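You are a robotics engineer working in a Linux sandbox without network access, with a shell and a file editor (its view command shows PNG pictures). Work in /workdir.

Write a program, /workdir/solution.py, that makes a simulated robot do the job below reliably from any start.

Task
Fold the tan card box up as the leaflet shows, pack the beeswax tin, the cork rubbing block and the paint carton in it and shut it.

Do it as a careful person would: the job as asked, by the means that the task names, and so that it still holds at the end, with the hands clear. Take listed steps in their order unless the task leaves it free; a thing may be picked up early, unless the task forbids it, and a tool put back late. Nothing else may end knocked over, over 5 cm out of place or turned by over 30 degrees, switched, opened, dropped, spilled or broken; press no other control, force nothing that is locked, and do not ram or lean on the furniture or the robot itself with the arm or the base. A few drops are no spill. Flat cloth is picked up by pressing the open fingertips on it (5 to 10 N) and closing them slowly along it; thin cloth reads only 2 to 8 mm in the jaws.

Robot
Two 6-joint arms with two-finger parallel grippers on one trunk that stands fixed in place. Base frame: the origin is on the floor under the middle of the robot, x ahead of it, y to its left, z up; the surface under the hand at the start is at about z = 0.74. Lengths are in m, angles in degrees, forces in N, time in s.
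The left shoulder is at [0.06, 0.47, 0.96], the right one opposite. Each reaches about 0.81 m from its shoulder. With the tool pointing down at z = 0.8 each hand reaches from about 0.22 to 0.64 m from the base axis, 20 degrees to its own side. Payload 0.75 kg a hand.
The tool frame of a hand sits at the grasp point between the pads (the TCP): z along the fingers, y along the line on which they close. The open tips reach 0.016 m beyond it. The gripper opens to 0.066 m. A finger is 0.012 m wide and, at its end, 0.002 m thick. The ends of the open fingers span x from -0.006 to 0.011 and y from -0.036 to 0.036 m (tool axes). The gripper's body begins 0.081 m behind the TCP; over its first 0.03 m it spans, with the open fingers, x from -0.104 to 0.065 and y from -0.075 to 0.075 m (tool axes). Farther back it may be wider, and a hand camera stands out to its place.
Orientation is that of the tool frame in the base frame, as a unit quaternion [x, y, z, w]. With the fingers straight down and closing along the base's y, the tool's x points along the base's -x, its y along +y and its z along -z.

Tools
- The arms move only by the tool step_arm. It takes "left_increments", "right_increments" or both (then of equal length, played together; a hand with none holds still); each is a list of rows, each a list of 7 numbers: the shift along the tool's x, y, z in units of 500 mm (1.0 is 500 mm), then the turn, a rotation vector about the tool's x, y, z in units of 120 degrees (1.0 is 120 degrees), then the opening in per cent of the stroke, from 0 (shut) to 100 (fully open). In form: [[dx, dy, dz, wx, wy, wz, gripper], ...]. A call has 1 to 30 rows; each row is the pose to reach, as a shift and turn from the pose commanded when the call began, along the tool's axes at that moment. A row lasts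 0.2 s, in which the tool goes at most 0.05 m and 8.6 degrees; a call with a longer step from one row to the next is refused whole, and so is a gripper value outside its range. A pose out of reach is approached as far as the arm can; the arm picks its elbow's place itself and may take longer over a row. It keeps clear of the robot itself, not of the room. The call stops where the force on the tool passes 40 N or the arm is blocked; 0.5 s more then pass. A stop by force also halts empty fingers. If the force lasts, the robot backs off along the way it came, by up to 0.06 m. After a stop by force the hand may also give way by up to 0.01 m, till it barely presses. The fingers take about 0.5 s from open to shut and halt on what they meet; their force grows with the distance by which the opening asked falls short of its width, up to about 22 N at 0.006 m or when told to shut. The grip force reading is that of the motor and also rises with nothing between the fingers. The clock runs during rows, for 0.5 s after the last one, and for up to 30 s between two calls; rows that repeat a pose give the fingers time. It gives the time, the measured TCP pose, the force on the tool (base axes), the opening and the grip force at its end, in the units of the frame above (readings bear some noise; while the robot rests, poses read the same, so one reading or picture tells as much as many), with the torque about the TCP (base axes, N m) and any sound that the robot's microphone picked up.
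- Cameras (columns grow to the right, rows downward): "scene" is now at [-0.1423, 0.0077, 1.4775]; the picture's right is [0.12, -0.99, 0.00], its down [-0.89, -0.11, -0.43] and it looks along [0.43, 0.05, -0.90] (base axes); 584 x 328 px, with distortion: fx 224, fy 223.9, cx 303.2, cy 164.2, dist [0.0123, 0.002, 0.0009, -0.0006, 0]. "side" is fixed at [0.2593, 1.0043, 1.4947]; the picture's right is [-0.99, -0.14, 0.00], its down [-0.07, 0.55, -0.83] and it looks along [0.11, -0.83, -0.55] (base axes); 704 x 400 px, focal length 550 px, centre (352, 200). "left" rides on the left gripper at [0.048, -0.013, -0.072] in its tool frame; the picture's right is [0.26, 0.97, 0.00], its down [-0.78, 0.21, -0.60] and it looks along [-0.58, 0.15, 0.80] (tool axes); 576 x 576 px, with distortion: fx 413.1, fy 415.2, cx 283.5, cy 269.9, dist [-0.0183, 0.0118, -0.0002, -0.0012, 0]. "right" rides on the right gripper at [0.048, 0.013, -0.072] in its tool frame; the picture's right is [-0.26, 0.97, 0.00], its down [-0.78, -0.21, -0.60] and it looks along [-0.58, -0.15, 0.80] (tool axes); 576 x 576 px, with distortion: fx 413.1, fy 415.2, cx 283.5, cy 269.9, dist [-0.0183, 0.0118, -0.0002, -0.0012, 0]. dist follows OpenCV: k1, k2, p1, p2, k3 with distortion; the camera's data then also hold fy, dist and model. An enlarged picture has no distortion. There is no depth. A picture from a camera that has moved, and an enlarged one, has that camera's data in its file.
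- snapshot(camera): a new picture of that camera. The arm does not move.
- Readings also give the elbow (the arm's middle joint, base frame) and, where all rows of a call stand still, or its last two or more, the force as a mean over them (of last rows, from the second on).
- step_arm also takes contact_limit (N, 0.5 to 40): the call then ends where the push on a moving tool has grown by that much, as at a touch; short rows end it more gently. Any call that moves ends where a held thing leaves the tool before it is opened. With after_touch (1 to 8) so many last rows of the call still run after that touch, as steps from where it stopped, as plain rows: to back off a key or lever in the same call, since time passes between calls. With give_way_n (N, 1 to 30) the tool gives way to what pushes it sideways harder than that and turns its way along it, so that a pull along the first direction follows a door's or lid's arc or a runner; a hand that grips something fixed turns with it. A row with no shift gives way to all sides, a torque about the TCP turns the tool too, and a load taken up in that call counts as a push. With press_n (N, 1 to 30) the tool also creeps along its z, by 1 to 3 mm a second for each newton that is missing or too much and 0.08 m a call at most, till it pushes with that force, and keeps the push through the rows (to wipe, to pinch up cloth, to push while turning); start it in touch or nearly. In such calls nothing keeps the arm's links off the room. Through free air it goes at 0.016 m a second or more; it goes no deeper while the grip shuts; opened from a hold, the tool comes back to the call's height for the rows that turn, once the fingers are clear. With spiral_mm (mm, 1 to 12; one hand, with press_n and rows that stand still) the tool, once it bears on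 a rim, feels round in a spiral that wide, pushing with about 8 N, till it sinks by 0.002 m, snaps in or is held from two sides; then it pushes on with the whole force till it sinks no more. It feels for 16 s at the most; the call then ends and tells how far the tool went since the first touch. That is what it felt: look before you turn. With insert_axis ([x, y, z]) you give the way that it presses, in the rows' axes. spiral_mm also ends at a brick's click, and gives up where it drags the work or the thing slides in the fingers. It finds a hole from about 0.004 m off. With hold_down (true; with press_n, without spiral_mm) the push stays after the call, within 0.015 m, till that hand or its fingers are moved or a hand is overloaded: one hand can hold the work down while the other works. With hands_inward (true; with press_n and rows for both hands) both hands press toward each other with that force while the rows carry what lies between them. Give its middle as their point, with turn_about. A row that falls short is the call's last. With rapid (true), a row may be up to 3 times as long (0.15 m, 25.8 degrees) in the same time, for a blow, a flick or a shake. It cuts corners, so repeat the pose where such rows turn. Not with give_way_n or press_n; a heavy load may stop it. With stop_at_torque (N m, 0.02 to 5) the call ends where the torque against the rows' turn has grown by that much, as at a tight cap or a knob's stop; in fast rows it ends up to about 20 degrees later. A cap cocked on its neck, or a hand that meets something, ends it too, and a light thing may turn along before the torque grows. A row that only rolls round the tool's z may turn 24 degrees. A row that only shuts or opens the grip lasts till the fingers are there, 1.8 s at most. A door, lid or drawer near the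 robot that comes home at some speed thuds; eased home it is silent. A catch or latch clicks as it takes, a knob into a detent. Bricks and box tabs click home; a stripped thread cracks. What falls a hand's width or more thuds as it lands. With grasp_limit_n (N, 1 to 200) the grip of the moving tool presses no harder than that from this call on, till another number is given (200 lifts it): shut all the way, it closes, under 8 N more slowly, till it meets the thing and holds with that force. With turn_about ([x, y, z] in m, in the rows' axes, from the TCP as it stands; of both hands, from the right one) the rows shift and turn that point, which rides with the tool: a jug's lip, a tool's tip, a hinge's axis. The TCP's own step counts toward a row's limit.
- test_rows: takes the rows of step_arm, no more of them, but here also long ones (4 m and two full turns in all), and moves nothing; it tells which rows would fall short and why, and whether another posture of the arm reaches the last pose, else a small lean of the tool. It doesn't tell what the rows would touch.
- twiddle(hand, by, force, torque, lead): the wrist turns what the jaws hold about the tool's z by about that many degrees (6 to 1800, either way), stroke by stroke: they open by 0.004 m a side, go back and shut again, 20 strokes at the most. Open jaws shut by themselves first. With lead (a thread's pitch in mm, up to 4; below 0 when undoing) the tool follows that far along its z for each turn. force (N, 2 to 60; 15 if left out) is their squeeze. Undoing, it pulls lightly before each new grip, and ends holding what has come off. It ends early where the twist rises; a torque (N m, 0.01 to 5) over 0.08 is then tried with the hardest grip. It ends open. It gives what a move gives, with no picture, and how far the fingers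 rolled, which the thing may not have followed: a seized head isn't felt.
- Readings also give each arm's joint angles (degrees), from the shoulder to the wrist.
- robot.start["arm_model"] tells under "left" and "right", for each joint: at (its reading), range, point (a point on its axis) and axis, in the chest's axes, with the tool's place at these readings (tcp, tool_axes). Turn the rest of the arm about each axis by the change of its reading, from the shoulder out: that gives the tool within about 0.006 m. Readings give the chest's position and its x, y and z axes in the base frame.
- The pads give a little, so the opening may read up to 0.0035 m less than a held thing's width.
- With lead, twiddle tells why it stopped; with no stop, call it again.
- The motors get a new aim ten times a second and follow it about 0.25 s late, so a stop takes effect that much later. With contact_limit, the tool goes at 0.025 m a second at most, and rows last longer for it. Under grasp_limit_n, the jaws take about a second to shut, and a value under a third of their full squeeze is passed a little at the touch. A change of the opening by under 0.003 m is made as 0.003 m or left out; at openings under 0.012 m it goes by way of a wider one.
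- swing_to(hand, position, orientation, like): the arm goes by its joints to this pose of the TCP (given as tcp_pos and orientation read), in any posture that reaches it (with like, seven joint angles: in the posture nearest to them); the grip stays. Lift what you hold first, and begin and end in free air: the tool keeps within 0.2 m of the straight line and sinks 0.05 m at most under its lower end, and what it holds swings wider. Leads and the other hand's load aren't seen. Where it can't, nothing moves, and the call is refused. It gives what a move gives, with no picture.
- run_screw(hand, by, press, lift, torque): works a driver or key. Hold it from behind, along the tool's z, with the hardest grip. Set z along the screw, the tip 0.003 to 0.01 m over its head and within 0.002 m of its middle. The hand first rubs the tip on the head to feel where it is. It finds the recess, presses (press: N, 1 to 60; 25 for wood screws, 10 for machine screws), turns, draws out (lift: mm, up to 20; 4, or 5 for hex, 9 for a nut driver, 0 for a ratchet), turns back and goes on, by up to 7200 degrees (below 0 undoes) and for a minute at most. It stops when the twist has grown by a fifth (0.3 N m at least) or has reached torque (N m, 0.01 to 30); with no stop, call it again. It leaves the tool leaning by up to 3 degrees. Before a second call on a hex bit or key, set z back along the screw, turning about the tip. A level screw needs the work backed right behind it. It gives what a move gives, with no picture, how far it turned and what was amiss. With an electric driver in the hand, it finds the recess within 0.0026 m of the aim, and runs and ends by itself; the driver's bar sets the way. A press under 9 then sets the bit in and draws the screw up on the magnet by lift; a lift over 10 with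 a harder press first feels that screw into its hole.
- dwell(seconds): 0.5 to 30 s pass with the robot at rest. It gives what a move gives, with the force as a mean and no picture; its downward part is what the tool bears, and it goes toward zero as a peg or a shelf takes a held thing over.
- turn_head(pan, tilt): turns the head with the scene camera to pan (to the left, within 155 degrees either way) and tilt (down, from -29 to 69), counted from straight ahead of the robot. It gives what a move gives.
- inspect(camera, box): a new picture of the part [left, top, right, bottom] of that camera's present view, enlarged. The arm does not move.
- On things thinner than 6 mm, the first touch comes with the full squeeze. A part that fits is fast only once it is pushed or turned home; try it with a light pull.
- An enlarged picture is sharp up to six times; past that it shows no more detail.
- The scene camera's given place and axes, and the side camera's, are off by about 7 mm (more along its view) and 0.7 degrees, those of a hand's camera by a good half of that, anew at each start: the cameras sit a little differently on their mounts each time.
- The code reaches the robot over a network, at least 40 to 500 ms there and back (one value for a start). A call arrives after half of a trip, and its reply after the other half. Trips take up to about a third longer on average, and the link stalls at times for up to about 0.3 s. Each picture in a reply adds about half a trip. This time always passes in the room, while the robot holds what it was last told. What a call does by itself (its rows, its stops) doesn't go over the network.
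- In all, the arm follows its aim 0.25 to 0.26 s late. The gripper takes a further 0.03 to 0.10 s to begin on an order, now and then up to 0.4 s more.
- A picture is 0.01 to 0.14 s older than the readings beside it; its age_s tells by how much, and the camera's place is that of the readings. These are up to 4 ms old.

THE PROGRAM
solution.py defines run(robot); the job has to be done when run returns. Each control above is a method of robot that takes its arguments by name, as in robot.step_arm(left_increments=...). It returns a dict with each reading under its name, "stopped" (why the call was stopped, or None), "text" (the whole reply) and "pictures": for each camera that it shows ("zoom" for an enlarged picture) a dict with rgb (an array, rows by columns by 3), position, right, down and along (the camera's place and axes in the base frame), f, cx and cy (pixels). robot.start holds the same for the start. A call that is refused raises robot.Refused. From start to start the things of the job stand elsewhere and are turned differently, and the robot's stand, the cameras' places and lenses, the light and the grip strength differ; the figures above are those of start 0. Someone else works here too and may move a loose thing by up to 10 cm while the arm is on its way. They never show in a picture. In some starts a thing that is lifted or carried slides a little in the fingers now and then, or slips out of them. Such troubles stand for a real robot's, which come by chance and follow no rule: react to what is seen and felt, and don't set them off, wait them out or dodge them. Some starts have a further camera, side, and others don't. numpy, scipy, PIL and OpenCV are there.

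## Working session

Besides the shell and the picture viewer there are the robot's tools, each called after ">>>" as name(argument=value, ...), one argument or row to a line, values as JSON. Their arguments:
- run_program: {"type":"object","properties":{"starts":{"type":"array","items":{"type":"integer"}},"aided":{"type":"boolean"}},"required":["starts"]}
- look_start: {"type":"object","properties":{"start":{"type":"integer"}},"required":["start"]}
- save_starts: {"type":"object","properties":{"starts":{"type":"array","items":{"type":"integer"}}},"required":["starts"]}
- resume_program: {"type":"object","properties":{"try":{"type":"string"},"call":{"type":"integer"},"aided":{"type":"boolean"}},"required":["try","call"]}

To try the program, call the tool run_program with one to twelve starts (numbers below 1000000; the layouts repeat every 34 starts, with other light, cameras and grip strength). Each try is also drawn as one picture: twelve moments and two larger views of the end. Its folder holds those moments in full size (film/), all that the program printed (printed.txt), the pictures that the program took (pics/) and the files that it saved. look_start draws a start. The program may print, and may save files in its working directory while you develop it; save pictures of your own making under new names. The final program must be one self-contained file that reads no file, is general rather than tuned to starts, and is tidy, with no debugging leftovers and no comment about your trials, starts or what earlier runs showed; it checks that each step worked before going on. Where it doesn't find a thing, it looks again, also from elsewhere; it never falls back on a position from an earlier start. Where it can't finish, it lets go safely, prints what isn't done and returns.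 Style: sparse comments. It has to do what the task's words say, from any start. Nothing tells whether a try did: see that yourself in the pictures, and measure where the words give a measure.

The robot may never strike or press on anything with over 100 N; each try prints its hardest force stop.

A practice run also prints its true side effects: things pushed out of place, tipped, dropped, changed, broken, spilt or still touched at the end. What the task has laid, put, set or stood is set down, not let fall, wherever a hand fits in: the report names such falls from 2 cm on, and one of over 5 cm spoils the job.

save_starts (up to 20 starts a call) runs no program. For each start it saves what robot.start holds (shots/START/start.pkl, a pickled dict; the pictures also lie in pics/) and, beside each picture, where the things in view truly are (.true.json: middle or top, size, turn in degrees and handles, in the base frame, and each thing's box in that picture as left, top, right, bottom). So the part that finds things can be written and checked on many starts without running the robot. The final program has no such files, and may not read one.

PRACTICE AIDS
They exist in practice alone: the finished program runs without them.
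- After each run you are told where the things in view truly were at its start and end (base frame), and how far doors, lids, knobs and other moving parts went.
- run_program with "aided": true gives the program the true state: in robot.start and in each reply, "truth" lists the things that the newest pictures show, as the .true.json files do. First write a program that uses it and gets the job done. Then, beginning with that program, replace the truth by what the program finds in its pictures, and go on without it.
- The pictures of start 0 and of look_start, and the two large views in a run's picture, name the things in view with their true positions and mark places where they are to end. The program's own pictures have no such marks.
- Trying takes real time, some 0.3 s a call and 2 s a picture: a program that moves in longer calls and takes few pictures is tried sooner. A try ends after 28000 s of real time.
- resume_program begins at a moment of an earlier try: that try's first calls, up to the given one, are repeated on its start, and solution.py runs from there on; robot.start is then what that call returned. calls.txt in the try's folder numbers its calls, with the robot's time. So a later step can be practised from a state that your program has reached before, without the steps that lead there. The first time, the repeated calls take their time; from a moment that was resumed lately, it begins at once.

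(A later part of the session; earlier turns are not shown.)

```bash
cd /workdir && cat src/c_vision.py src/d_rig.py src/e_survey.py
```

```text
class View:
    """An undistorted picture with its camera's pose."""

    def __init__(self, pic, camera=None):
        self.camera = camera
        self.f = vec(pic["f"], pic.get("fy", pic["f"]))
        self.c = vec(pic["cx"], pic["cy"])
        self.rgb = np.ascontiguousarray(pic["rgb"])
        if pic.get("dist") is not None:
            K = np.array([[self.f[0], 0, self.c[0]], [0, self.f[1], self.c[1]], [0, 0, 1]])
            self.rgb = cv2.undistort(self.rgb, K, vec(*pic["dist"]))
        axes = np.column_stack([pic["right"], pic["down"], pic["along"]])
        self.given = vec(*pic["position"]) * 1000, Rotation.from_matrix(axes).as_matrix()
        self.pose = self.given
        im = cv2.GaussianBlur(self.rgb.astype(np.float32), (0, 0), 0.8)
        top = im.max(2)
        self.tan, self.red = im[..., 0] - im[..., 2], im[..., 0]
        grey = ((top - im.min(2) < 0.24 * top) | (top < 25)).astype(np.uint8)
        self.hidden = cv2.dilate(cv2.morphologyEx(grey, cv2.MORPH_OPEN, np.ones((11, 11))), np.ones((7, 7)))

    def pixels(self, P, pose=None):
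        p, R = pose or self.pose
        d = (np.atleast_2d(P) - p) @ R
        return self.c + self.f * d[:, :2] / np.maximum(d[:, 2:], 1)

    def on_plane(self, uv, z):
        p, R = self.pose
        uv = np.atleast_2d(uv)
        rays = np.c_[(uv - self.c) / self.f, np.ones(len(uv))] @ R.T
        return p + rays * ((z - p[2]) / rays[:, 2:])

    def sample(self, image, uv, outside, order=1):
        return map_coordinates(image, [uv[..., 1], uv[..., 0]], order=order, cval=outside)

    def across(self, edges, pose=None):
        """The pixels of edge points, and the edges' normals in the picture."""
        P, T, N = edges
        u = self.pixels(P, pose)
        t = self.pixels(P + T, pose) - u
        n = self.pixels(P + N, pose) - u
        t /= np.linalg.norm(t, axis=1, keepdims=True) + 1e-9
        n -= t * (n * t).sum(1, keepdims=True)
        return u, n / (np.linalg.norm(n, axis=1, keepdims=True) + 1e-9)

    def cover(self, place, parts):
        mask = np.zeros(self.tan.shape, np.uint8)
        for part in parts:
            cv2.fillConvexPoly(mask, cv2.convexHull(np.int32(self.pixels(place.world(part)) * 16)), 1, shift=4)
        return mask

    def best_fold(self, box, angles, name, choices):
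        """Which of these ways to fold a panel, and those that hang on it, agrees best with the picture."""
        moving, scores = carried_by(name), []
        rest = self.cover(box, slabs(angles, [p for p in PANELS if p not in moving]))
        card, table = colour_masks(self.rgb)
        votes = (np.float32(card) - table) * (rest == 0)
        flat = np.vstack([rim(PANELS[p], 0)[0] for p in moving])
        loose = np.tile(flat @ CREASES[name][1] > CREASES[name][2] + 8, 2)
        scale = (self.f[0] / np.linalg.norm(box.o - self.pose[0])) ** 2 * loose.sum() * 40
        for choice in choices:
            trial = {**angles, **choice}
            P, T = map(np.vstack, zip(*(folded_rim(p, trial, z) for z in (0, CARD) for p in moving)))
            eye = box.local(self.pose[0])
            u, n = self.across(box.edges((P, T, np.cross(T, P - eye) / 1000)))
            seen = loose & ~hidden_by_card(eye, P, trial) & (self.sample(self.hidden, u, 1, 0) == 0)
            step = np.abs(self.sample(self.red, u + 1.5 * n, 0) - self.sample(self.red, u - 1.5 * n, 0))
            edge = np.sum(np.minimum(step[seen] / 30, 1) - 0.3) / loose.sum()
            scores.append(edge + np.sum(votes * self.cover(box, slabs(trial, moving))) / scale)
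        return choices[np.argmax(scores)]

    def silhouette(self, box, angles, skip=()):
        """The edges, in the box frame, at which the folded box stands out against the table."""
        mask = self.cover(box, slabs(angles))
        P, T = map(np.vstack, zip(*(folded_rim(panel, angles, z) for panel in PANELS if panel not in skip
                                    for z in (0, CARD))))
        N = np.cross(T, P - box.local(self.pose[0]))
        N /= np.linalg.norm(N, axis=1, keepdims=True)
        edges = np.array([np.r_[P, P], np.r_[T, T], np.r_[N, -N]])
        u, n = self.across(box.edges(edges))
        free = [self.sample(mask, u + n * k, 1, 0) == 0 for k in (1.6, 3, 5)]
        return edges[:, np.all(free, 0)]

    def find_edges(self, edges, reach, pose=None):
        """Where the card ends near these edge points: their indices, pixels and normals."""
        (p, R), P = pose or self.pose, edges[0]
        u, n = self.across(edges, pose)
        s = np.arange(-reach - 1, reach + 1.01, 0.5)
        S = u[:, None] + n[:, None] * s[None, :, None]
        v, hidden = self.sample(self.tan, S, np.nan), self.sample(self.hidden, S, 1, 0)
        g = np.nan_to_num(v[:, :-4] - v[:, 4:]) * (hidden[:, 2:-2] == 0)
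        i, k = np.arange(len(P)), g.argmax(1)
        ok = (g[i, k] > 10) & (k > 0) & (k < g.shape[1] - 1) & ((P - p) @ R[:, 2] > 30)
        k = np.clip(k, 1, g.shape[1] - 2)
        bend = np.minimum(g[i, k - 1] - 2 * g[i, k] + g[i, k + 1], -1e-6)
        off = s[2:-2][k] + np.clip(0.25 * (g[i, k - 1] - g[i, k + 1]) / bend, -0.5, 0.5)
        return i[ok], (u + n * off[:, None])[ok], n[ok]

    def align(self, edges, reaches, turn=(0, 0, 0), spread=(8, 0.06)):
        """The camera pose that lays the edge points on the picture, and how many fit."""
        p, R = self.pose
        pivot = p + 100 * R[:, 2]

        def moved(x):
            Q = expm(R @ x[3:])
            return pivot + Q @ (p - pivot) + x[:3], Q @ R

        x = np.r_[0.0, 0, 0, turn]
        for reach in reaches:
            i, uv, n = self.find_edges(edges, reach, moved(x))
            weight = max(reach / 8, 0.5) / np.repeat(spread, 3)
            fit = least_squares(
                lambda y: np.r_[((self.pixels(edges[0][i], moved(y)) - uv) * n).sum(1), y * weight], x,
                loss="cauchy", f_scale=max(reach / 6, 0.7), x_scale=[1] * 3 + [0.01] * 3, max_nfev=12)
            x = fit.x
        return moved(x), int((np.abs(fit.fun[:-6]) < 1).sum())



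def hue(rgb):
    """From 0 for red to 1 for yellow, and -1 for what has no warm colour. Blurred rims take it from within."""
    r, g, b = np.moveaxis(cv2.blur(rgb, (3, 3)).astype(np.float32) + 1, -1, 0)
    warm = np.float32((r > 1.25 * b) & (r > 0.98 * g) & (r > 35))
    weight = cv2.erode(warm, np.ones((5, 5))) + 0.01 * warm
    yellow, red = (cv2.GaussianBlur(weight * (c - b), (0, 0), 2) for c in (g, r))
    return np.where(warm > 0, yellow / (red + 1e-6), -1)


class Plan:
    """A picture laid flat on a level plane, as a map of square cells."""

    def __init__(self, view, low, high, cell, z=TABLE):
        self.view, self.low, self.cell, self.z = view, vec(*low), cell, z
        xs, ys = (np.arange(a, b, cell) for a, b in zip(low, high))
        self.points = np.stack([*np.meshgrid(xs, ys, indexing="ij"), np.full((len(xs), len(ys)), z)], -1)
        self.uv = view.pixels(self.points.reshape(-1, 3)).reshape(len(xs), len(ys), 2).astype(np.float32)
        self.rgb = cv2.remap(view.rgb, self.uv, None, cv2.INTER_LINEAR)

    def cells(self, points):
        return np.round((points[..., :2] - self.low) / self.cell).astype(np.int32)

    def paint(self, layer, points, value):
        cv2.fillConvexPoly(layer, cv2.convexHull(self.cells(points)[:, ::-1].copy()), float(value))

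    def read(self, layer, points):
        i, j = np.moveaxis(np.clip(self.cells(points), 0, np.array(layer.shape) - 1), -1, 0)
        return layer[i, j]

    def match(self, parts, faces, near, yaws, inside, outside, reach=np.inf):
        """The place at which a thing's faces cover most of `inside`, with most of `outside` around its parts."""
        far = np.linalg.norm((self.points - near.o)[..., :2], axis=2) > reach
        best, ring = (-np.inf, near), np.ones((int(24 / self.cell) + 1,) * 2)
        for yaw in yaws:
            shadows = [self.view.on_plane(self.view.pixels(Place(near.x, near.y, yaw).world(part)), self.z) - near.o
                       for part in parts + faces]
            half = int(np.abs(np.vstack(shadows)[:, :2]).max() / self.cell) + len(ring)
            whole, face = np.zeros((2, 2 * half + 1, 2 * half + 1), np.float32)
            for k, shadow in enumerate(shadows):
                corners = cv2.convexHull(np.int32(shadow[:, 1::-1] / self.cell + half + 0.5))
                cv2.fillConvexPoly(whole if k < len(parts) else face, corners, 1)
            outer, inner = cv2.dilate(whole, ring) - whole, face - cv2.erode(face, ring)
            score = cv2.filter2D(np.float32(inside), -1, 0.3 * inner / inner.sum() + 0.2 * face / face.sum())
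            score += cv2.filter2D(np.float32(outside), -1, 0.5 * outer / outer.sum()) - 2 * far
            i, j = np.unravel_index(score.argmax(), score.shape)
            if score[i, j] > best[0]:
                best = score[i, j], Place(*self.points[i, j, :2], yaw)
        return best


def tool(look, point=0.0, lean=0.0):
    """Tool axes: its camera faces the bearing `look`, its fingers lean toward the bearing `point`."""
    R = rot(EZ, look) @ np.diag([-1.0, 1, -1])
    return rot(vec(*polar(1, point - 90), 0), lean) @ R


class Rig:
    """Moves the fingertips along paths given in the base frame."""

    def __init__(self, robot):
        self.robot = robot
        self.arms = {h: Arm(h, robot.start) for h in HANDS}
        self.reply = robot.start
        self.carrying = False
        self.adrift = set()
        self.clicks = 0

    def take(self, reply):
        self.reply = reply
        self.clicks += str(reply.get("heard")).count("click")
        for arm in self.arms.values():
            arm.read(reply)

    def path(self, hand, *stations, step=25.0, turn=6.0):
        """Straight lines through stations (tip, axes, gap, force); what is None stays as it was."""
        arm = self.arms[hand]
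        (p, R), gap, out = arm.goal, arm.gap, []
        for station in stations:
            p1, R1, gap1, force = (*station, None, None, None)[:4]
            p1, R1 = p if p1 is None else p1, R if R1 is None else R1
            gap = gap if gap1 is None else gap1
            w = logm(R.T @ R1)
            n = max(1, int(np.ceil(max(np.linalg.norm(p1 - p) / step, np.degrees(np.linalg.norm(w)) / turn))))
            out += [(p + (p1 - p) * k / n, R @ expm(w * k / n), gap, force) for k in range(1, n + 1)]
            p, R = p1, R1
        return out

    def rows(self, aims):
        """The hands' aims side by side, in steps that are short enough for a row."""
        count = max(map(len, aims.values()), default=0)
        aims = {h: a + a[-1:] * (count - len(a)) for h, a in aims.items()}
        last, rows = {h: (*self.arms[h].aim, self.arms[h].gap) for h in aims}, []
        for k in range(count):
            turns = {h: logm(last[h][1].T @ aims[h][k][1]) for h in aims}
            n = 1 + int(max(max(np.linalg.norm(aims[h][k][0] - last[h][0]) / 48,
                                np.degrees(np.linalg.norm(turns[h])) / 8.3) for h in aims))
            for t in np.arange(1, n + 1) / n:
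                rows.append({h: (last[h][0] + (aims[h][k][0] - last[h][0]) * t,
                                 last[h][1] @ expm(turns[h] * t), aims[h][k][2]) for h in aims})
            last = rows[-1]
        return rows

    def send(self, aims, **options):
        rows = self.rows(aims)
        while rows:
            part, call = rows[:30], {}
            for h in part[0]:
                p0, R0 = self.arms[h].aim
                call[h + "_increments"] = [
                    [*(R0.T @ (p - p0) / 500).tolist(), *(np.degrees(logm(R0.T @ R)) / 120).tolist(),
                     float(np.clip(gap / STROKE * 100, 0, 100))] for p, R, gap in (row[h] for row in part)]
                self.arms[h].aim, self.arms[h].gap = part[-1][h][:2], part[-1][h][2]
            self.take(self.robot.step_arm(**call, **options))
            stop = self.reply["stopped"]
            self.note_shortfall()
            if not stop:
                rows = rows[30:]
                continue
            # A stop sets the commanded poses of both hands to their measured ones.
            before = {h: (*arm.aim, arm.gap) for h, arm in self.arms.items()}
            for arm in self.arms.values():
                arm.aim = arm.reading
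            if "left the tool" not in stop or self.carrying:
                self.adrift.update(HANDS)
                for arm in self.arms.values():
                    arm.goal = arm.pose()
                raise Stopped(stop[:90])
            note('(slipped off)')
            rows = [{**before, **row} for row in rows[max(int(re.search(r"\d+", stop).group()) - 2, 0):]]
            rows = self.rows({h: [row[h] for row in rows] for h in HANDS})

    def note_shortfall(self):
        """Where a pose was out of reach, the robot's commanded pose is no longer the aim kept here."""
        for hand, short in re.findall(r"(\w+) hand out of reach.*short by ([\d.]+) m", self.reply["text"]):
            self.adrift.add(hand)
            note('(short %s)' % short)
            if float(short) > 0.012 and not self.reply["stopped"]:
                self.arms[hand].aim = self.arms[hand].reading
                raise Failed("the %s hand fell short of its aim" % hand)

    def swing(self, hand, tip, R):
        """Go by the joints, in free air. It also makes the commanded pose and the aim one again."""
        arm = self.arms[hand]
        q = arm.wanted = arm.ik(tip, R, arm.home)[0]
        p, Q, _ = arm.fk(q + arm.lag(arm.fk(q)[2]))
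        self.take(self.robot.swing_to(hand=hand, position=(p / 1000).tolist(),
                                      orientation=Rotation.from_matrix(Q).as_quat().tolist(),
                                      like=np.insert(np.degrees(q), 2, 0).tolist()))
        arm.aim, arm.goal = (p, Q), (tip, R)
        self.adrift.discard(hand)

    def play(self, paths, **options):
        aims = {h: self.arms[h].aims(path) for h, path in paths.items()}
        for h, path in paths.items():
            self.arms[h].goal = path[-1][:2]
        self.send(aims, **options)

    def move(self, hand, *stations, step=25.0, turn=6.0, **options):
        self.play({hand: self.path(hand, *stations, step=step, turn=turn)}, **options)

    def miss(self, hand):
        arm = self.arms[hand]
        return arm.pose()[0] - arm.goal[0]

    def settle(self, hand, within=1.5, tries=3):
        """In free air: correct what the friction left over."""
        arm = self.arms[hand]
        for _ in range(tries):
            if np.linalg.norm(self.miss(hand)) < within:
                break
            short = arm.wanted - arm.q
            lagging = (short * arm.way > 0) & (np.abs(arm.way) > 0.6)
            arm.bias = np.clip(arm.bias + 0.6 * np.clip(short, -0.005, 0.005) * lagging, -0.008, 0.008)
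            self.move(hand, (None,))

    def insist(self, hand, way, force):
        """Against a load: push on by what the hand is still short of its goal."""
        arm = self.arms[hand]
        goal, extra = arm.goal, 0
        for _ in range(3):
            self.take(self.robot.dwell(seconds=1))
            short = (goal[0] - arm.pose()[0]) @ way
            if short < 1 or extra > 5:
                break
            extra += min(short, 4)
            self.move(hand, (goal[0] + extra * way, None, None, force * way))
        arm.goal = goal

    def look(self, camera):
        return View(self.robot.snapshot(camera=camera)["pictures"][camera], camera)


def colour_masks(rgb):
    r, g, b = np.moveaxis(rgb.astype(np.float32) + 1, -1, 0)
    return (r > 1.3 * b) & (r > 1.03 * g) & (r < 1.55 * g) & (r > 45), (g > 1.15 * r) & (b > r * 0.95)


class Survey:
    """Finds the blank and uses it as the target that ties cameras and arms together."""

    def __init__(self, rig):
        self.rig = rig
        self.blank = blank_edges()
        self.head_fix = np.zeros(6)
        self.head = None
        self.card_hue = {}

    def aim_head(self, pan=0, tilt=52):
        self.rig.take(self.rig.robot.turn_head(pan=pan, tilt=tilt))
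        self.head = self.rig.look("scene")

    def fixed(self, pose, fix):
        p, R = pose
        return p + R @ fix[:3], R @ expm(fix[3:])

    def zoom(self, points):
        """An enlarged head camera picture that takes in these points."""
        uv = self.head.pixels(points)
        height, width = self.head.rgb.shape[:2]
        half = max(np.ptp(uv[:, 0]) + 12, (np.ptp(uv[:, 1]) + 12) * width / height, width / 6) / 2
        half = vec(half, half * height / width)
        middle = (uv.min(0) + uv.max(0)) / 2
        box = np.clip(np.r_[middle - half, middle + half], 0, (width, height) * 2)
        view = View(self.rig.robot.inspect(camera="scene", box=[int(v) for v in box])["pictures"]["zoom"], "scene")
        view.pose = self.fixed(view.given, self.head_fix)
        return view

    def table_view(self):
        return self.zoom([(x, y, TABLE) for x in (200, 700) for y in (-500, 430)])

    def search(self, view, angles, near=None):
        """The rough place at which the box's shape best explains the picture."""
        plan = Plan(view, (0, -660), (760, 560), 3)
        card, table = map(np.float32, colour_masks(plan.rgb))
        near, reach, swing = (near, 130, 45) if near else (Place(335, 0, 0), 280, 60)
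        yaws = near.yaw + np.arange(-swing, swing + 1, 3)
        return plan.match(slabs(angles), slabs(angles), near, yaws, card - table, table - 0.5 * card, reach)[1]

    def note_hue(self, view, box, angles):
        hues = hue(view.rgb)[(view.cover(box, slabs(angles)) > 0) & (view.hidden == 0)]
        if np.sum(hues > 0) > 1000:
            self.card_hue[view.camera] = np.median(hues[hues > 0])

    def find_item(self, view, item, low, high):
        """The item's place within these bounds, if it is seen there."""
        ratio = hue(view.rgb) / self.card_hue[view.camera]
        likeness = np.clip(np.minimum(ratio - item.hues[0], item.hues[1] - ratio) / 0.02, -1, 1)
        near, yaws = Place(*np.add(low, high) / 2, 0), np.arange(-90, 90, 12)
        for cell in (3, 1):
            plan = Plan(view, low, high, cell, TABLE + item.HEIGHT)
            like = view.sample(likeness, plan.uv, 0)
            shown = (view.sample(view.hidden, plan.uv, 1, 0) == 0) | (like > 0)
            score, near = plan.match([item.solid], [item.top], near, yaws[:1] if item.round else yaws, like * shown, -like)
            low, high, yaws = near.o[:2] - 80, near.o[:2] + 80, near.yaw + np.arange(-12, 13, 2)
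        self.score = score
        return near if score > 0.72 else None

    def track(self, view, box, angles, skip=(), reaches=(20, 12, 8, 5, 3, 2)):
        """The box's place from its outline, and the share of the outline in view that fits."""
        x, edges = vec(box.x, box.y, box.yaw), view.silhouette(box, angles, skip)
        for reach in reaches:
            i, uv, n = view.find_edges(Place(*x).edges(edges), reach)
            if len(i) < 30:
                return box, 0
            fit = least_squares(lambda y: ((view.pixels(Place(*y).world(edges[0, i])) - uv) * n).sum(1), x,
                                loss="cauchy", f_scale=max(reach / 5, 0.7))
            x = fit.x
        shown = view.sample(view.hidden, view.pixels(Place(*x).world(edges[0])), 1, 0) == 0
        return Place(*x), np.sum(np.abs(fit.fun) < 1.2) / max(shown.sum(), 60)

    def find_blank(self):
        for pan, tilt in ((0, 52), (0, 62), (-20, 52), (20, 52)):
            self.aim_head(pan, tilt)
            view = self.table_view()
            box, share = self.track(view, self.search(view, {}), {}, reaches=(8, 5, 3, 2))
            if share > 0.4:
                return box
        raise Failed("the box's blank isn't seen")

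    def blank_view(self, box):
        edges = box.edges(self.blank)
        view = self.zoom(edges[0])
        view.pose = view.align(edges, (6, 3, 2))[0]
        self.note_hue(view, box, {})
        return view

    def still_there(self, box):
        view = self.zoom(box.world(self.blank[0]))
        view.pose = view.given
        now, share = self.track(view, box, {})
        return share > 0.4 and now.apart(box) < 4

    def forget(self):
        self.head_fix = np.zeros(6)
        for arm in self.rig.arms.values():
            arm.calib = np.zeros(15)

    def hand_pose(self, arm, shot, calib):
        q, lever, offset, turn = shot
        tip, R, _ = arm.true_fk(q, calib, lever)
        return tip + R @ (offset + calib[9:12]), R @ expm(calib[12:]) @ turn

    def hand_view(self, hand):
        arm, view = self.rig.arms[hand], self.rig.look(hand)
        p, R, J = arm.fk(arm.q)
        view.shot = arm.q, J[2], R.T @ (view.given[0] - p) - TIP * EZ, R.T @ view.given[1]
        view.pose = self.hand_pose(arm, view.shot, arm.calib)
        return view

    def adjust(self, views, box):
        """Joint offsets, camera mounts and the blank's place that agree with all pictures."""
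        arms = self.rig.arms
        arm_spread = np.r_[np.radians([1, 1.2, 1.5, 2.5, 2.5, 2.5, 2, 2, 2]), 3, 3, 3, [0.005] * 3]
        spread = np.r_[arm_spread, arm_spread, 5, 5, 7, [0.01] * 3, 10, 10, 1]
        prior = np.r_[np.zeros(36), box.x, box.y, box.yaw]
        part = {"left": slice(0, 15), "right": slice(15, 30), "scene": slice(30, 36)}

        def pose(view, x):
            if view.camera == "scene":
                return self.fixed(view.given, x[part["scene"]])
            return self.hand_pose(arms[view.camera], view.shot, x[part[view.camera]])

        def misfit(k, x):
            view, (i, uv, n) = views[k], found[k]
            return ((view.pixels(Place(*x[36:]).world(self.blank[0, i]), pose(view, x)) - uv) * n).sum(1)

        found = [view.find_edges(box.edges(self.blank), 3) for view in views]
        x = np.r_[arms["left"].calib, arms["right"].calib, self.head_fix, box.x, box.y, box.yaw]
        for scale in (50, 10, 3, 1, 1, 1):
            H, g = np.eye(39), (x - prior) / spread
            for k, view in enumerate(views):
                r, J = misfit(k, x), np.zeros((len(found[k][0]), 39))
                for j in np.r_[part[view.camera], 36:39]:
                    J[:, j] = (misfit(k, x + 0.01 * spread * np.eye(39)[j]) - r) / 0.01
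                w = 0.06 / (1 + (r / scale) ** 2)
                H, g = H + J.T @ (J * w[:, None]), g + J.T @ (w * r)
            x = x - spread * np.linalg.solve(H, g)
        arms["left"].calib, arms["right"].calib, self.head_fix = x[:15], x[15:30], x[30:36]
        note([round(np.mean(np.abs(misfit(k, x)) < 1.5), 1).item() for k in range(len(views))] if len(views) > 8 else '')
        return Place(*x[36:])
```

```bash
cd /workdir && cat src/f_bench.py src/i_run.py devkit.py
```

```text
def other(hand):
    return HANDS[hand == "left"]


def station(point, R, grip=(5, 0, 0), gap=None, force=None):
    """The pose that puts the tool's point `grip` on `point`."""
    return np.asarray(point, float) - R @ np.asarray(grip, float), R, gap, force


class Bench:
    """What is known of the box, and the moves and looks that all steps share."""

    def __init__(self, robot):
        self.rig = Rig(robot)
        self.survey = Survey(self.rig)
        self.box = None
        self.angles = dict.fromkeys(CREASES, 0)
        self.doubts = []
        self.holders = set()
        self.offset = {hand: np.zeros(3) for hand in HANDS}

    def park(self, *hands):
        rig, rests = self.rig, {hand: (vec(320, SIDE[hand] * 400, 970), tool(-SIDE[hand] * 40)) for hand in hands}
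        for hand in self.holders & set(hands):
            self.rise(hand, 20)
        self.holders -= set(hands)
        tips = {hand: rig.arms[hand].goal[0] for hand in hands}
        try:
            rig.play({hand: rig.path(hand, (np.maximum(tip, (-np.inf, -np.inf, TABLE + 130)),), rests[hand], step=40, turn=8)
                      for hand, tip in tips.items() if np.linalg.norm(tip - rests[hand][0]) > 1})
        except Failed:
            self.withdraw()
            rig.adrift.update(hands)
        for hand in rig.adrift & set(hands):
            rig.swing(hand, *rests[hand])

    def withdraw(self):
        """After a mishap: let go, and back away along the fingers."""
        self.rig.carrying, self.holders = False, set()
        for hand, arm in self.rig.arms.items():
            for _ in range(3):
                tip, R = arm.goal = arm.pose()
                if tip[2] > TABLE + 215:
                    break
                try:
                    self.rig.move(hand, (tip, R, min(arm.width + 14, STROKE)), (tip,), (tip - 25 * R[:, 2],),
                                  (tip - 25 * R[:, 2] + 40 * EZ,), grasp_limit_n=200)
                    break
                except Failed:
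                    continue

    def calibrate(self):
        for _ in range(3):
            guess = self.survey.find_blank()
            views = [self.survey.blank_view(guess)]
            for hand in HANDS:
                self.tour(hand, guess, views)
                self.park(hand)
            if self.survey.still_there(guess):
                self.box = self.survey.adjust(views, guess)
                said(self, self.box, 1)
                if all(sum(view.camera == hand for view in views) >= 3 for hand in HANDS):
                    return
            self.survey.forget()
        raise Failed("the cameras could not be matched on the blank")

    def tour(self, hand, box, views):
        """Pictures of the blank from a hand in several postures."""
        side, edges = SIDE[hand], box.edges(self.survey.blank)
        for x, y, z, look, point, lean in ((-40, 110, 190, -50, 0, 0), (-50, 60, 120, 25, -90, 25),
                                           (30, 150, 110, -130, -150, 25), (0, 120, 90, -85, -90, 10),
                                           (-10, 30, 130, 80, -60, 40), (-70, 40, 100, -20, 0, 20)):
            tip = vec(min(box.x, 340) + x, side * (y + max(side * box.y - 20, -40)), TABLE + z)
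            self.rig.move(hand, (tip, tool(side * look, side * point, lean), STROKE), step=40, turn=8)
            view = self.survey.hand_view(hand)
            first = views[-1].camera != hand
            turns = [(0, 0, 0)] + first * [(0.05, 0, 0), (-0.05, 0, 0), (0, 0.05, 0), (0, -0.05, 0)]
            pose, count = max((view.align(edges, (50, 30, 20, 12, 8, 5, 3), t) for t in turns), key=lambda r: r[1])
            note(count)
            if count > 70:
                view.pose = pose
                views.append(view)
                self.survey.note_hue(view, box, {})
                if first:
                    self.survey.adjust(views, box)

    def based(self, hand, tip, R=None, gap=None, force=None):
        """A station of the box frame, in the base frame."""
        turn = self.box.R
        return (None if tip is None else self.box.world(tip) - self.offset[hand], None if R is None else turn @ R,
                gap, None if force is None else turn @ force)

    def move(self, hand, *stations, **options):
        self.rig.move(hand, *[self.based(hand, *s) for s in stations], **options)

    def move_together(self, stations, **options):
        self.rig.play({hand: self.rig.path(hand, *[self.based(hand, *s) for s in stations[hand]], **options)
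                       for hand in stations})

    def spot(self, hand, grip=(0, 0, 0)):
        """Where a point of the tool is in the box frame."""
        p, R = self.rig.arms[hand].pose()
        return self.box.local(p + R @ np.asarray(grip, float) + self.offset[hand])

    def wait(self, seconds):
        self.rig.take(self.rig.robot.dwell(seconds=seconds))

    def relocate(self, skip=()):
        """Find the box anew with the head camera, leaving these panels out of account."""
        survey, before = self.survey, self.box
        extent = np.vstack(slabs({}) + slabs(self.angles))
        view = survey.zoom(self.box.world(extent))
        box, share = survey.track(view, self.box, self.angles, skip)
        if share < 0.7:
            wide = survey.table_view()
            found, fit = survey.track(wide, survey.search(wide, self.angles, self.box), self.angles, skip)
            if fit > share + 0.05 and found.apart(box) > 6:
                view = survey.zoom(found.world(extent))
                box, share = survey.track(view, found, self.angles, skip)
        record(self, view, self.angles)
        said(self, box, share)
        if share < 0.3:
            raise Failed("the box isn't seen")
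        self.box = box
        return view, box.apart(before)

    def recheck(self, within=15):
        if self.relocate()[1] > within:
            raise Failed("the box has moved")

    def doubt(self, name, choices):
        """Have the next review decide among these angles of a crease, or sets of angles from it outward."""
        self.doubts.append((name, [c if isinstance(c, dict) else {name: c} for c in choices]))

    def review(self):
        """With the hands out of the way: where is the box, and what has the last step done to it?"""
        self.park(*HANDS)
        view, _ = self.relocate([panel for name, _ in self.doubts for panel in carried_by(name)])
        for name, choices in self.doubts:
            self.angles.update(view.best_fold(self.box, self.angles, name, choices))
        judged(self)
        self.doubts = []
        self.box = self.survey.track(view, self.box, self.angles, reaches=(5, 3, 2))[0]

    def sight(self, hand, skip=()):
        """Correct the hand's place by what its camera shows of the box."""
        view, tip = self.survey.hand_view(hand), self.rig.arms[hand].pose()[0]
        (p0, R0), edges = view.pose, self.box.edges(view.silhouette(self.box, self.angles, skip))
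        (p, R), count = view.align(edges, (30, 20, 12, 8, 5, 3), spread=(4, 0.012))
        shift = p + R @ R0.T @ (tip - p0) - tip
        sighted(self, hand, view, edges, (p, R), count, shift)
        if count > 20 and np.linalg.norm(shift) < 12:
            self.offset[hand][:2] = shift[:2]
        else:
            self.recheck(6)

    def descend(self, hand, goal, height, aside=(0, 0, 0), skip=None, pause=0.3):
        """Come to rest over a station, then go down to it. With `skip` the hand's camera corrects it on the way."""
        tip, R, gap, _ = goal
        self.move(hand, (tip + max(height, 95 - tip[2]) * EZ + aside, R, gap), step=40, turn=8)
        self.move(hand, (tip + height * EZ + aside,), (tip + pause * (height * EZ + aside),), step=20)
        self.expect_free(hand)
        if skip is not None:
            self.sight(hand, skip)
        for stop in [tip + 0.5 * height * EZ] * (pause > 0.5) + [tip]:
            self.move(hand, (stop,), step=10)
            self.expect_free(hand)
        self.rig.settle(hand)

    def expect_free(self, hand):
        if self.rig.miss(hand)[2] > 8:
            raise Failed("something is in the %s hand's way" % hand)

    def rise(self, hand, height=70):
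        tip = self.spot(hand)
        self.move(hand, (tip + 5 * EZ,), (tip + height * EZ,))

    def holding(self, hand, y):
        return vec(0, y, CARD), tool(90 * SIDE[hand], -90 * SIDE[hand], 33)

    def hold(self, hand, push=(0, 0, 0), y=None, force=19):
        """Press the box on the table with the open fingertips, ready for a push that is to come."""
        point, R = self.holding(hand, {"left": 12, "right": -40}[hand] if y is None else y)
        self.move(hand, (point + 90 * EZ, R, 45), step=40, turn=8)
        self.move(hand, (point + 7 * EZ,), step=15)
        self.move(hand, (point - EZ, None, None, -force * EZ), step=3)
        self.holders.add(hand)
        self.move(hand, (self.spot(hand) - 2 * EZ, None, None, -force * EZ - push))

    def drag(self, place):
        """Slide the box to a place. It takes both hands, far apart, to turn it as well."""
        front, flap = max(self.angles[name] for name in ("front", "inner")), self.angles["flap"]
        choices = {"left": (110, 60, 12, -40)[2 * (front > 5):], "right": (-250, -200, -162, -110, -60)[2 * (flap > 5):]}
        spots = {}
        for hand in HANDS:
            for y in choices[hand]:
                point, R = self.holding(hand, y)
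                if all(self.rig.arms[hand].reaches(p.world(point), p.R @ R) for p in (self.box, place)):
                    spots.setdefault(hand, y)
        if len(spots) == 2 and spots["left"] - spots["right"] < 160:
            del spots["left"]
        if not spots:
            raise Failed("the box is out of reach")
        for hand, y in spots.items():
            self.hold(hand, y=y, force=14)
        self.recheck()
        move = vec(place.x - self.box.x, place.y - self.box.y, place.yaw - self.box.yaw)
        way = [self.box.moved(*m) for m in np.linspace(0 * move, move, 3 + int(self.box.apart(place) / 12))]
        paths = {}
        for hand in spots:
            tip, R = self.rig.arms[hand].pose()
            point, R = self.box.local(tip) - EZ, self.box.R.T @ R
            force = 14 * (0.45 * unit(place.world(point) - tip) - EZ)
            paths[hand] = [(p.world(point), p.R @ R, 45, force) for p in way + way[-1:]]
        self.rig.play(paths)
        self.box = place


class Job(Packer):
    def __init__(self, robot):
        super().__init__(robot)
        self.done = []
        self.roomy = False

    def tries(self, name):
        return self.done.count(name)

    def fold_step(self):
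        """The first step of the leaflet that is still to do: its name, how often it may be tried, and the step."""
        angles = self.angles

        def raised(name):
            if angles[name] < 9:
                return "lifting the " + name, 16, lambda: self.pry(name)
            return "folding the " + name, 6, lambda: self.raise_panel(name)

        if angles["front"] < 80:
            for side in ("near side", "far side"):
                fair = 85 if self.tries("folding the " + side) < 3 else 70
                if angles[side] < (55 if self.tries("folding the near front ear") else fair):
                    return raised(side)
            for ear in ("near front ear", "far front ear"):
                if angles[ear] < 77:
                    return "folding the " + ear, 4, lambda: self.fold_ear(ear)
            for side in ("near side", "far side"):
                if angles[side] < 86 and self.tries("squaring the " + side) < 3:
                    return "squaring the " + side, 3, lambda: self.square_side(side)
            if angles["front"] + angles["top"] + angles["inner"] < 9:
                return "lifting the inner wall", 16, lambda: self.pry("inner")
            return "folding the front wall", 4, self.fold_front
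        if self.tries("seating the front wall") < (1 if self.rig.clicks > 1 else 2):
            return "seating the front wall", 2, self.seat_front
        for ear in ("near back ear", "far back ear"):
            if angles[ear] < 75:
                return "folding the " + ear, 4, lambda: self.fold_ear(ear)
        for name, least in (("near wing", 85), ("far wing", 85), ("flap", 71)):
            if angles[name] < least and (angles[name] < least - 8 or self.tries("folding the " + name) < 3):
                return raised(name)
        return None

    def room_step(self):
        """What has to be done so that the box lies where the hands can fold it."""
        place = self.folding_place()
        x, y, _ = place.local(self.box.o)
        astray = abs(x) > 9 or not -15 < y < 30 or abs(self.box.yaw) > 5
        if astray or not self.roomy:
            self.find_items()
            for item in self.in_the_way():
                if self.tries("moving aside the " + item.name) < 5:
                    return "moving aside the " + item.name, 5, lambda: self.put_aside(item)
            self.roomy = True
        if astray and self.done[-3:] != ["moving the box to fold it"] * 3:
            return "moving the box to fold it", 60, lambda: self.drag(place)
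        return None

    def pack_step(self):
        if self.box.apart(PACKING_PLACE) > 20 and self.tries("moving the box to pack it") < 5:
            return "moving the box to pack it", 5, lambda: self.drag(PACKING_PLACE)
        self.find_items()
        loose = [item for item in self.items if item.place and not (item.stowed and self.inside(item))]
        loose.sort(key=lambda item: min(arm.span(item.place.o) for arm in self.rig.arms.values()))
        for item in loose:
            for hand, _, goal in self.grasps(item, item.place, self.relief(item)):
                return "packing the " + item.name, 6, lambda: self.pack(item, hand, goal)
        loose = [item for item in loose if not self.inside(item)]
        for item in sorted(loose, key=lambda item: self.tries("fetching the " + item.name)):
            return "fetching the " + item.name, 6, lambda: self.bring_near(item)
        for item in self.items:
            if not (item.place or item.stowed):
                return "finding the " + item.name, 2, lambda: self.wait(3)
        return None

    def next_step(self):
        if not self.tries("shutting the lid"):
            step = self.fold_step()
            step = self.room_step() or step if step else self.pack_step()
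            if step:
                return step
        if any(self.angles[name] != angle for name, angle in SHUT.items()):
            return "shutting the lid", 4, self.shut
        return None

    def work(self):
        self.park(*HANDS)
        self.calibrate()
        self.carry_on()

    def carry_on(self):
        while True:
            stage(self)
            step = self.next_step()
            if step is None:
                return
            name, limit, act = step
            self.done.append(name)
            if self.tries(name) > limit:
                raise Failed(name + " doesn't succeed")
            note('\n>>', name)
            try:
                act()
                self.park(*HANDS)
            except (Failed, self.rig.robot.Refused) as trouble:
                print("Trouble in %s: %s" % (name, trouble))
                self.roomy = False
                self.withdraw()
            self.review()

import pickle,base64,copy,traceback,time,io,sys,zlib
np.set_printoptions(precision=1,suppress=True,linewidth=200)
SHORT={'left side':'LS','right side':'RS','left front ear':'LFE','right front ear':'RFE','left back ear':'LBE','right back ear':'RBE','front wall':'FW','wall top':'WT','inner wall':'IW','back wall':'BW','lid':'LID','lid flap':'FL','left lid wing':'LW','right lid wing':'RW'}
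Place.__str__=lambda s:"(%.0f,%.0f,%.1f)"%(s.x,s.y,s.yaw)
def tr(r): return {t['name']:t for t in r.get('truth') or []}
SAID={}; KNOWN={}; NREC=[0]
def tstr(r,full=False):
    t=tr(r); b=t.get('tan card box'); d={}
    if b: d['box']='%d,%d,%.0f%s'%(*[round(v*1000) for v in b['centre'][:2]],(b['yaw']%360)-180,' TILT%s'%b['tilt'] if b.get('tilt') else '')
    d.update({v:'%d'%round(t['tan card box '+k]['now']) for k,v in SHORT.items() if 'tan card box '+k in t})
    out=' '.join('%s=%s'%(k,v) for k,v in d.items() if (v!='0' if full else SAID.get(k,'0')!=v)); SAID.update(d)
    return out
def note(*a): print(*a,end=' ')
class Counted:
    def __init__(s,robot,n): s._r=robot; s.n=n; s.start=robot.start; s.Refused=robot.Refused; s.last=robot.start
    def __getattr__(s,k):
        def f(**kw):
            s.n+=1; s.last=getattr(s._r,k)(**kw); KNOWN.update(tr(s.last))
            for key in s.last:
                if k=='step_arm' and key not in s.start and not key.startswith('stop') and key not in('heard','truth','stopped','text','pictures') and not key.startswith(('left_','right_')) and 'joints allow' not in key: note('{%s: %s}'%(key,str(s.last[key])[:150]))
            for line in s.last.get('text','').splitlines():
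                if line.split(':')[0] not in s.last and k=='step_arm' and not line.startswith('stop'): note('{%s}'%line[:200])
            if s.last.get('heard'): note('[heard %s]'%s.last['heard'])
            return s.last
        return f
def pl(v):
    if isinstance(v,Place): return ('Place',v.x,v.y,v.yaw)
    if isinstance(v,Item): return ('Item',pl(v.place),v.stowed)
    return type(v)(pl(x) for x in v) if type(v) in(tuple,list) else {k:pl(x) for k,x in v.items()} if type(v) is dict else v
def unpl(v): return Place(*v[1:]) if type(v) is tuple and v and isinstance(v[0],str) and v[0]=='Place' else type(v)(unpl(x) for x in v) if type(v) in(tuple,list) else {k:unpl(x) for k,x in v.items()} if type(v) is dict else v
def plain(o,skip): return {k:pl(v) for k,v in o.__dict__.items() if k not in skip and not callable(v)}
def unplain(o,d):
    for k,v in d.items(): setattr(o,k,unpl(v))
def checkpoint(job,name=None):
    sv=job.survey; n=job.rig.robot.n
    ck=dict(known=KNOWN,clicks=job.rig.clicks,calls=n,name=name,job=plain(job,('rig','survey','plan','foreign')),arms={h:plain(a,()) for h,a in job.rig.arms.items()},survey=plain(sv,('rig','head','blank')),
            head=sv.head and dict(f=sv.head.f,c=sv.head.c,given=sv.head.given,pose=sv.head.pose,shape=sv.head.rgb.shape))
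    pickle.dump(ck,open(f'ck_{name or n}.pkl','wb')); note('#%s'%n)
def stage(job):
    checkpoint(job)
    if 'hook' in globals(): hook(job)
def make(robot):
    if STATE is None: return Job(Counted(robot,0)),None
    ck=pickle.loads(base64.b64decode(STATE)); KNOWN.update(ck['known'])
    init=Arm.__init__; Arm.__init__=lambda s,h,st:unplain(s,ck['arms'][h]); job=Job(Counted(robot,ck['calls'])); Arm.__init__=init
    j=ck['job']; j.pop('holder',0); j.setdefault('done',list(j.pop('tries',__import__('collections').Counter()).elements()))
    for a in job.rig.arms.values(): a.range[2,0]=a.STRAIGHT; a.__dict__.setdefault('home',a.q)
    items=job.items; job.rig.clicks=ck['clicks']; unplain(job.survey,ck['survey']); unplain(job,ck['job'])
    if job.items is not items:
        for it,(_,p,s) in zip(items,job.items): it.place,it.stowed=p,s
        job.items=items
    v=job.survey.head=View.__new__(View); v.__dict__.update(ck['head']); v.rgb=np.zeros(v.shape,np.uint8)
    return job,ck['name'] or 'stage'
def log(job,h,tag=''):
    a=job.rig.arms[h]; r=job.rig.reply
    f=lambda v:','.join('%d'%round(x) for x in v); note('\n  '+tag,'m',f(job.rig.miss(h)@job.box.R),'w%.0f'%a.width,'F',f(np.array(r[h+'_contact_force'])@job.box.R),tstr(r))
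def shot(job,pts=None,cam='side'):
    b=job.box; pts=b.world(pts if pts is not None else [(x,y,z) for x in(-150,150) for y in(-200,200) for z in(0,100)])
    if cam=='scene': return job.survey.zoom(pts)
    if not hasattr(job.rig,'side'): job.rig.side=job.rig.look('side')
    uv=job.rig.side.pixels(pts); m=(uv.min(0)+uv.max(0))/2; hw=max(np.ptp(uv[:,0]),np.ptp(uv[:,1])*1.76,118)/2; hw=vec(hw,hw/1.76)
    job.rig.robot.inspect(camera='side',box=[int(v) for v in np.clip(np.r_[m-hw,m+hw],0,(704,400)*2)])
def run(robot):
    job,at=make(robot); t=time.time()
    try: experiment(job,at); print('\nDONE')
    except Failed as e: print('\nFAILED',e,[f'{f.name}:{f.lineno}' for f in traceback.extract_tb(e.__traceback__)][1:4],tstr(job.rig.reply))
    except Exception: traceback.print_exc(file=sys.stdout)
    print('clock %.0f'%job.rig.reply['clock'],'real %.0f'%(time.time()-t),'cpu %.0f'%time.process_time())
LONG={'far':'left','near':'right'}
FULL={'front':'front wall','top':'wall top','inner':'inner wall','back':'back wall','lid':'lid','flap':'lid flap'}
def true_name(n):
    if n in FULL: return 'tan card box '+FULL[n]
    a,b=n.split(' ',1); return 'tan card box %s %s'%(LONG[a],'lid wing' if b=='wing' else b)
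def true_angle(job,n): return KNOWN.get(true_name(n),{}).get('now',0)
def record(job,view,angles=None,tag=''):
    pickle.dump(dict(jpg=cv2.imencode('.png',view.rgb)[1],f=view.f,c=view.c,pose=view.pose,box=pl(job.box),angles={n:true_angle(job,n) for n in CREASES},believed=dict(job.angles),truth=dict(KNOWN),seen=list(tr(job.rig.robot.last)),tag=tag,camera=view.camera,hue=job.survey.card_hue),open('view%03d.pkl'%job.rig.robot.n,'wb'))
def said(job,box,share):
    b=KNOWN.get('tan card box')
    if not b:
        if share<0.7: note('[share %.2f]'%share)
        return
    e=np.array([box.x-b['centre'][0]*1000,box.y-b['centre'][1]*1000,(box.yaw-b['yaw'])%360-180])
    if share<0.7 or np.abs(e-getattr(job,'off',e)).max()>2.5 or not hasattr(job,'off'): note('[reloc err',e,'%.2f]'%share)
    if not hasattr(job,'off'): job.off=e
def judged(job):
    names=[n for name,ch in job.doubts for n in ch[0]]
    note('\n  =',job.box,*['%s %d%s'%(n,job.angles[n],'(%d)'%round(true_angle(job,n)) if KNOWN else '') for n in names],tstr(job.rig.robot.last))
def tips(job,h,tag,out):
    a=job.rig.arms[h]; R=a.pose()[1]; s=np.sign(R[:,1]@job.box.R@out)
    o,i=[job.spot(h,(5,k*s*a.width/2,0)) for k in(1,-1)]
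    note(tag,'w%.1f g%.0f in %.1f,%.1f out %.1f,%.1f'%(a.width,a.grip,i@out,i[2],o@out,o[2]),'Fz%.0f;'%job.rig.reply[h+'_contact_force'][2])
def sighted(job,h,v,e,pose,n,shift):
    note('sight',n,shift@job.box.R)
    im=v.rgb.copy()
    for P,c in((v.pose,(255,0,0)),(pose,(0,255,0))):
        for u in v.pixels(e[0],P):
            if np.abs(u).max()<2000: cv2.circle(im,tuple(int(x) for x in u),1,c,-1)
    cv2.imwrite('hand%03d.jpg'%job.rig.robot.n,im[...,::-1]); record(job,v,tag='hand')
def spotted(job,view,item,seen=0):
    p=item.place if seen==0 else seen; t=KNOWN.get(item.name); record(job,view,tag='items')
    s='%s %s'%(item.name[:4],p)
    if seen!=0 or p is None or job.survey.score<0.8 or not hasattr(item,'told') or np.linalg.norm(item.told-p.o)>4:
        note('\n  '*(item is job.items[0] and seen==0)+s,'%.2f'%job.survey.score,'' if not t else 'e%s'%np.array([p.x-t['centre'][0]*1000,p.y-t['centre'][1]*1000]).round() if p else 'true %s'%t['centre'])
    if p and seen==0: item.told=p.o
```

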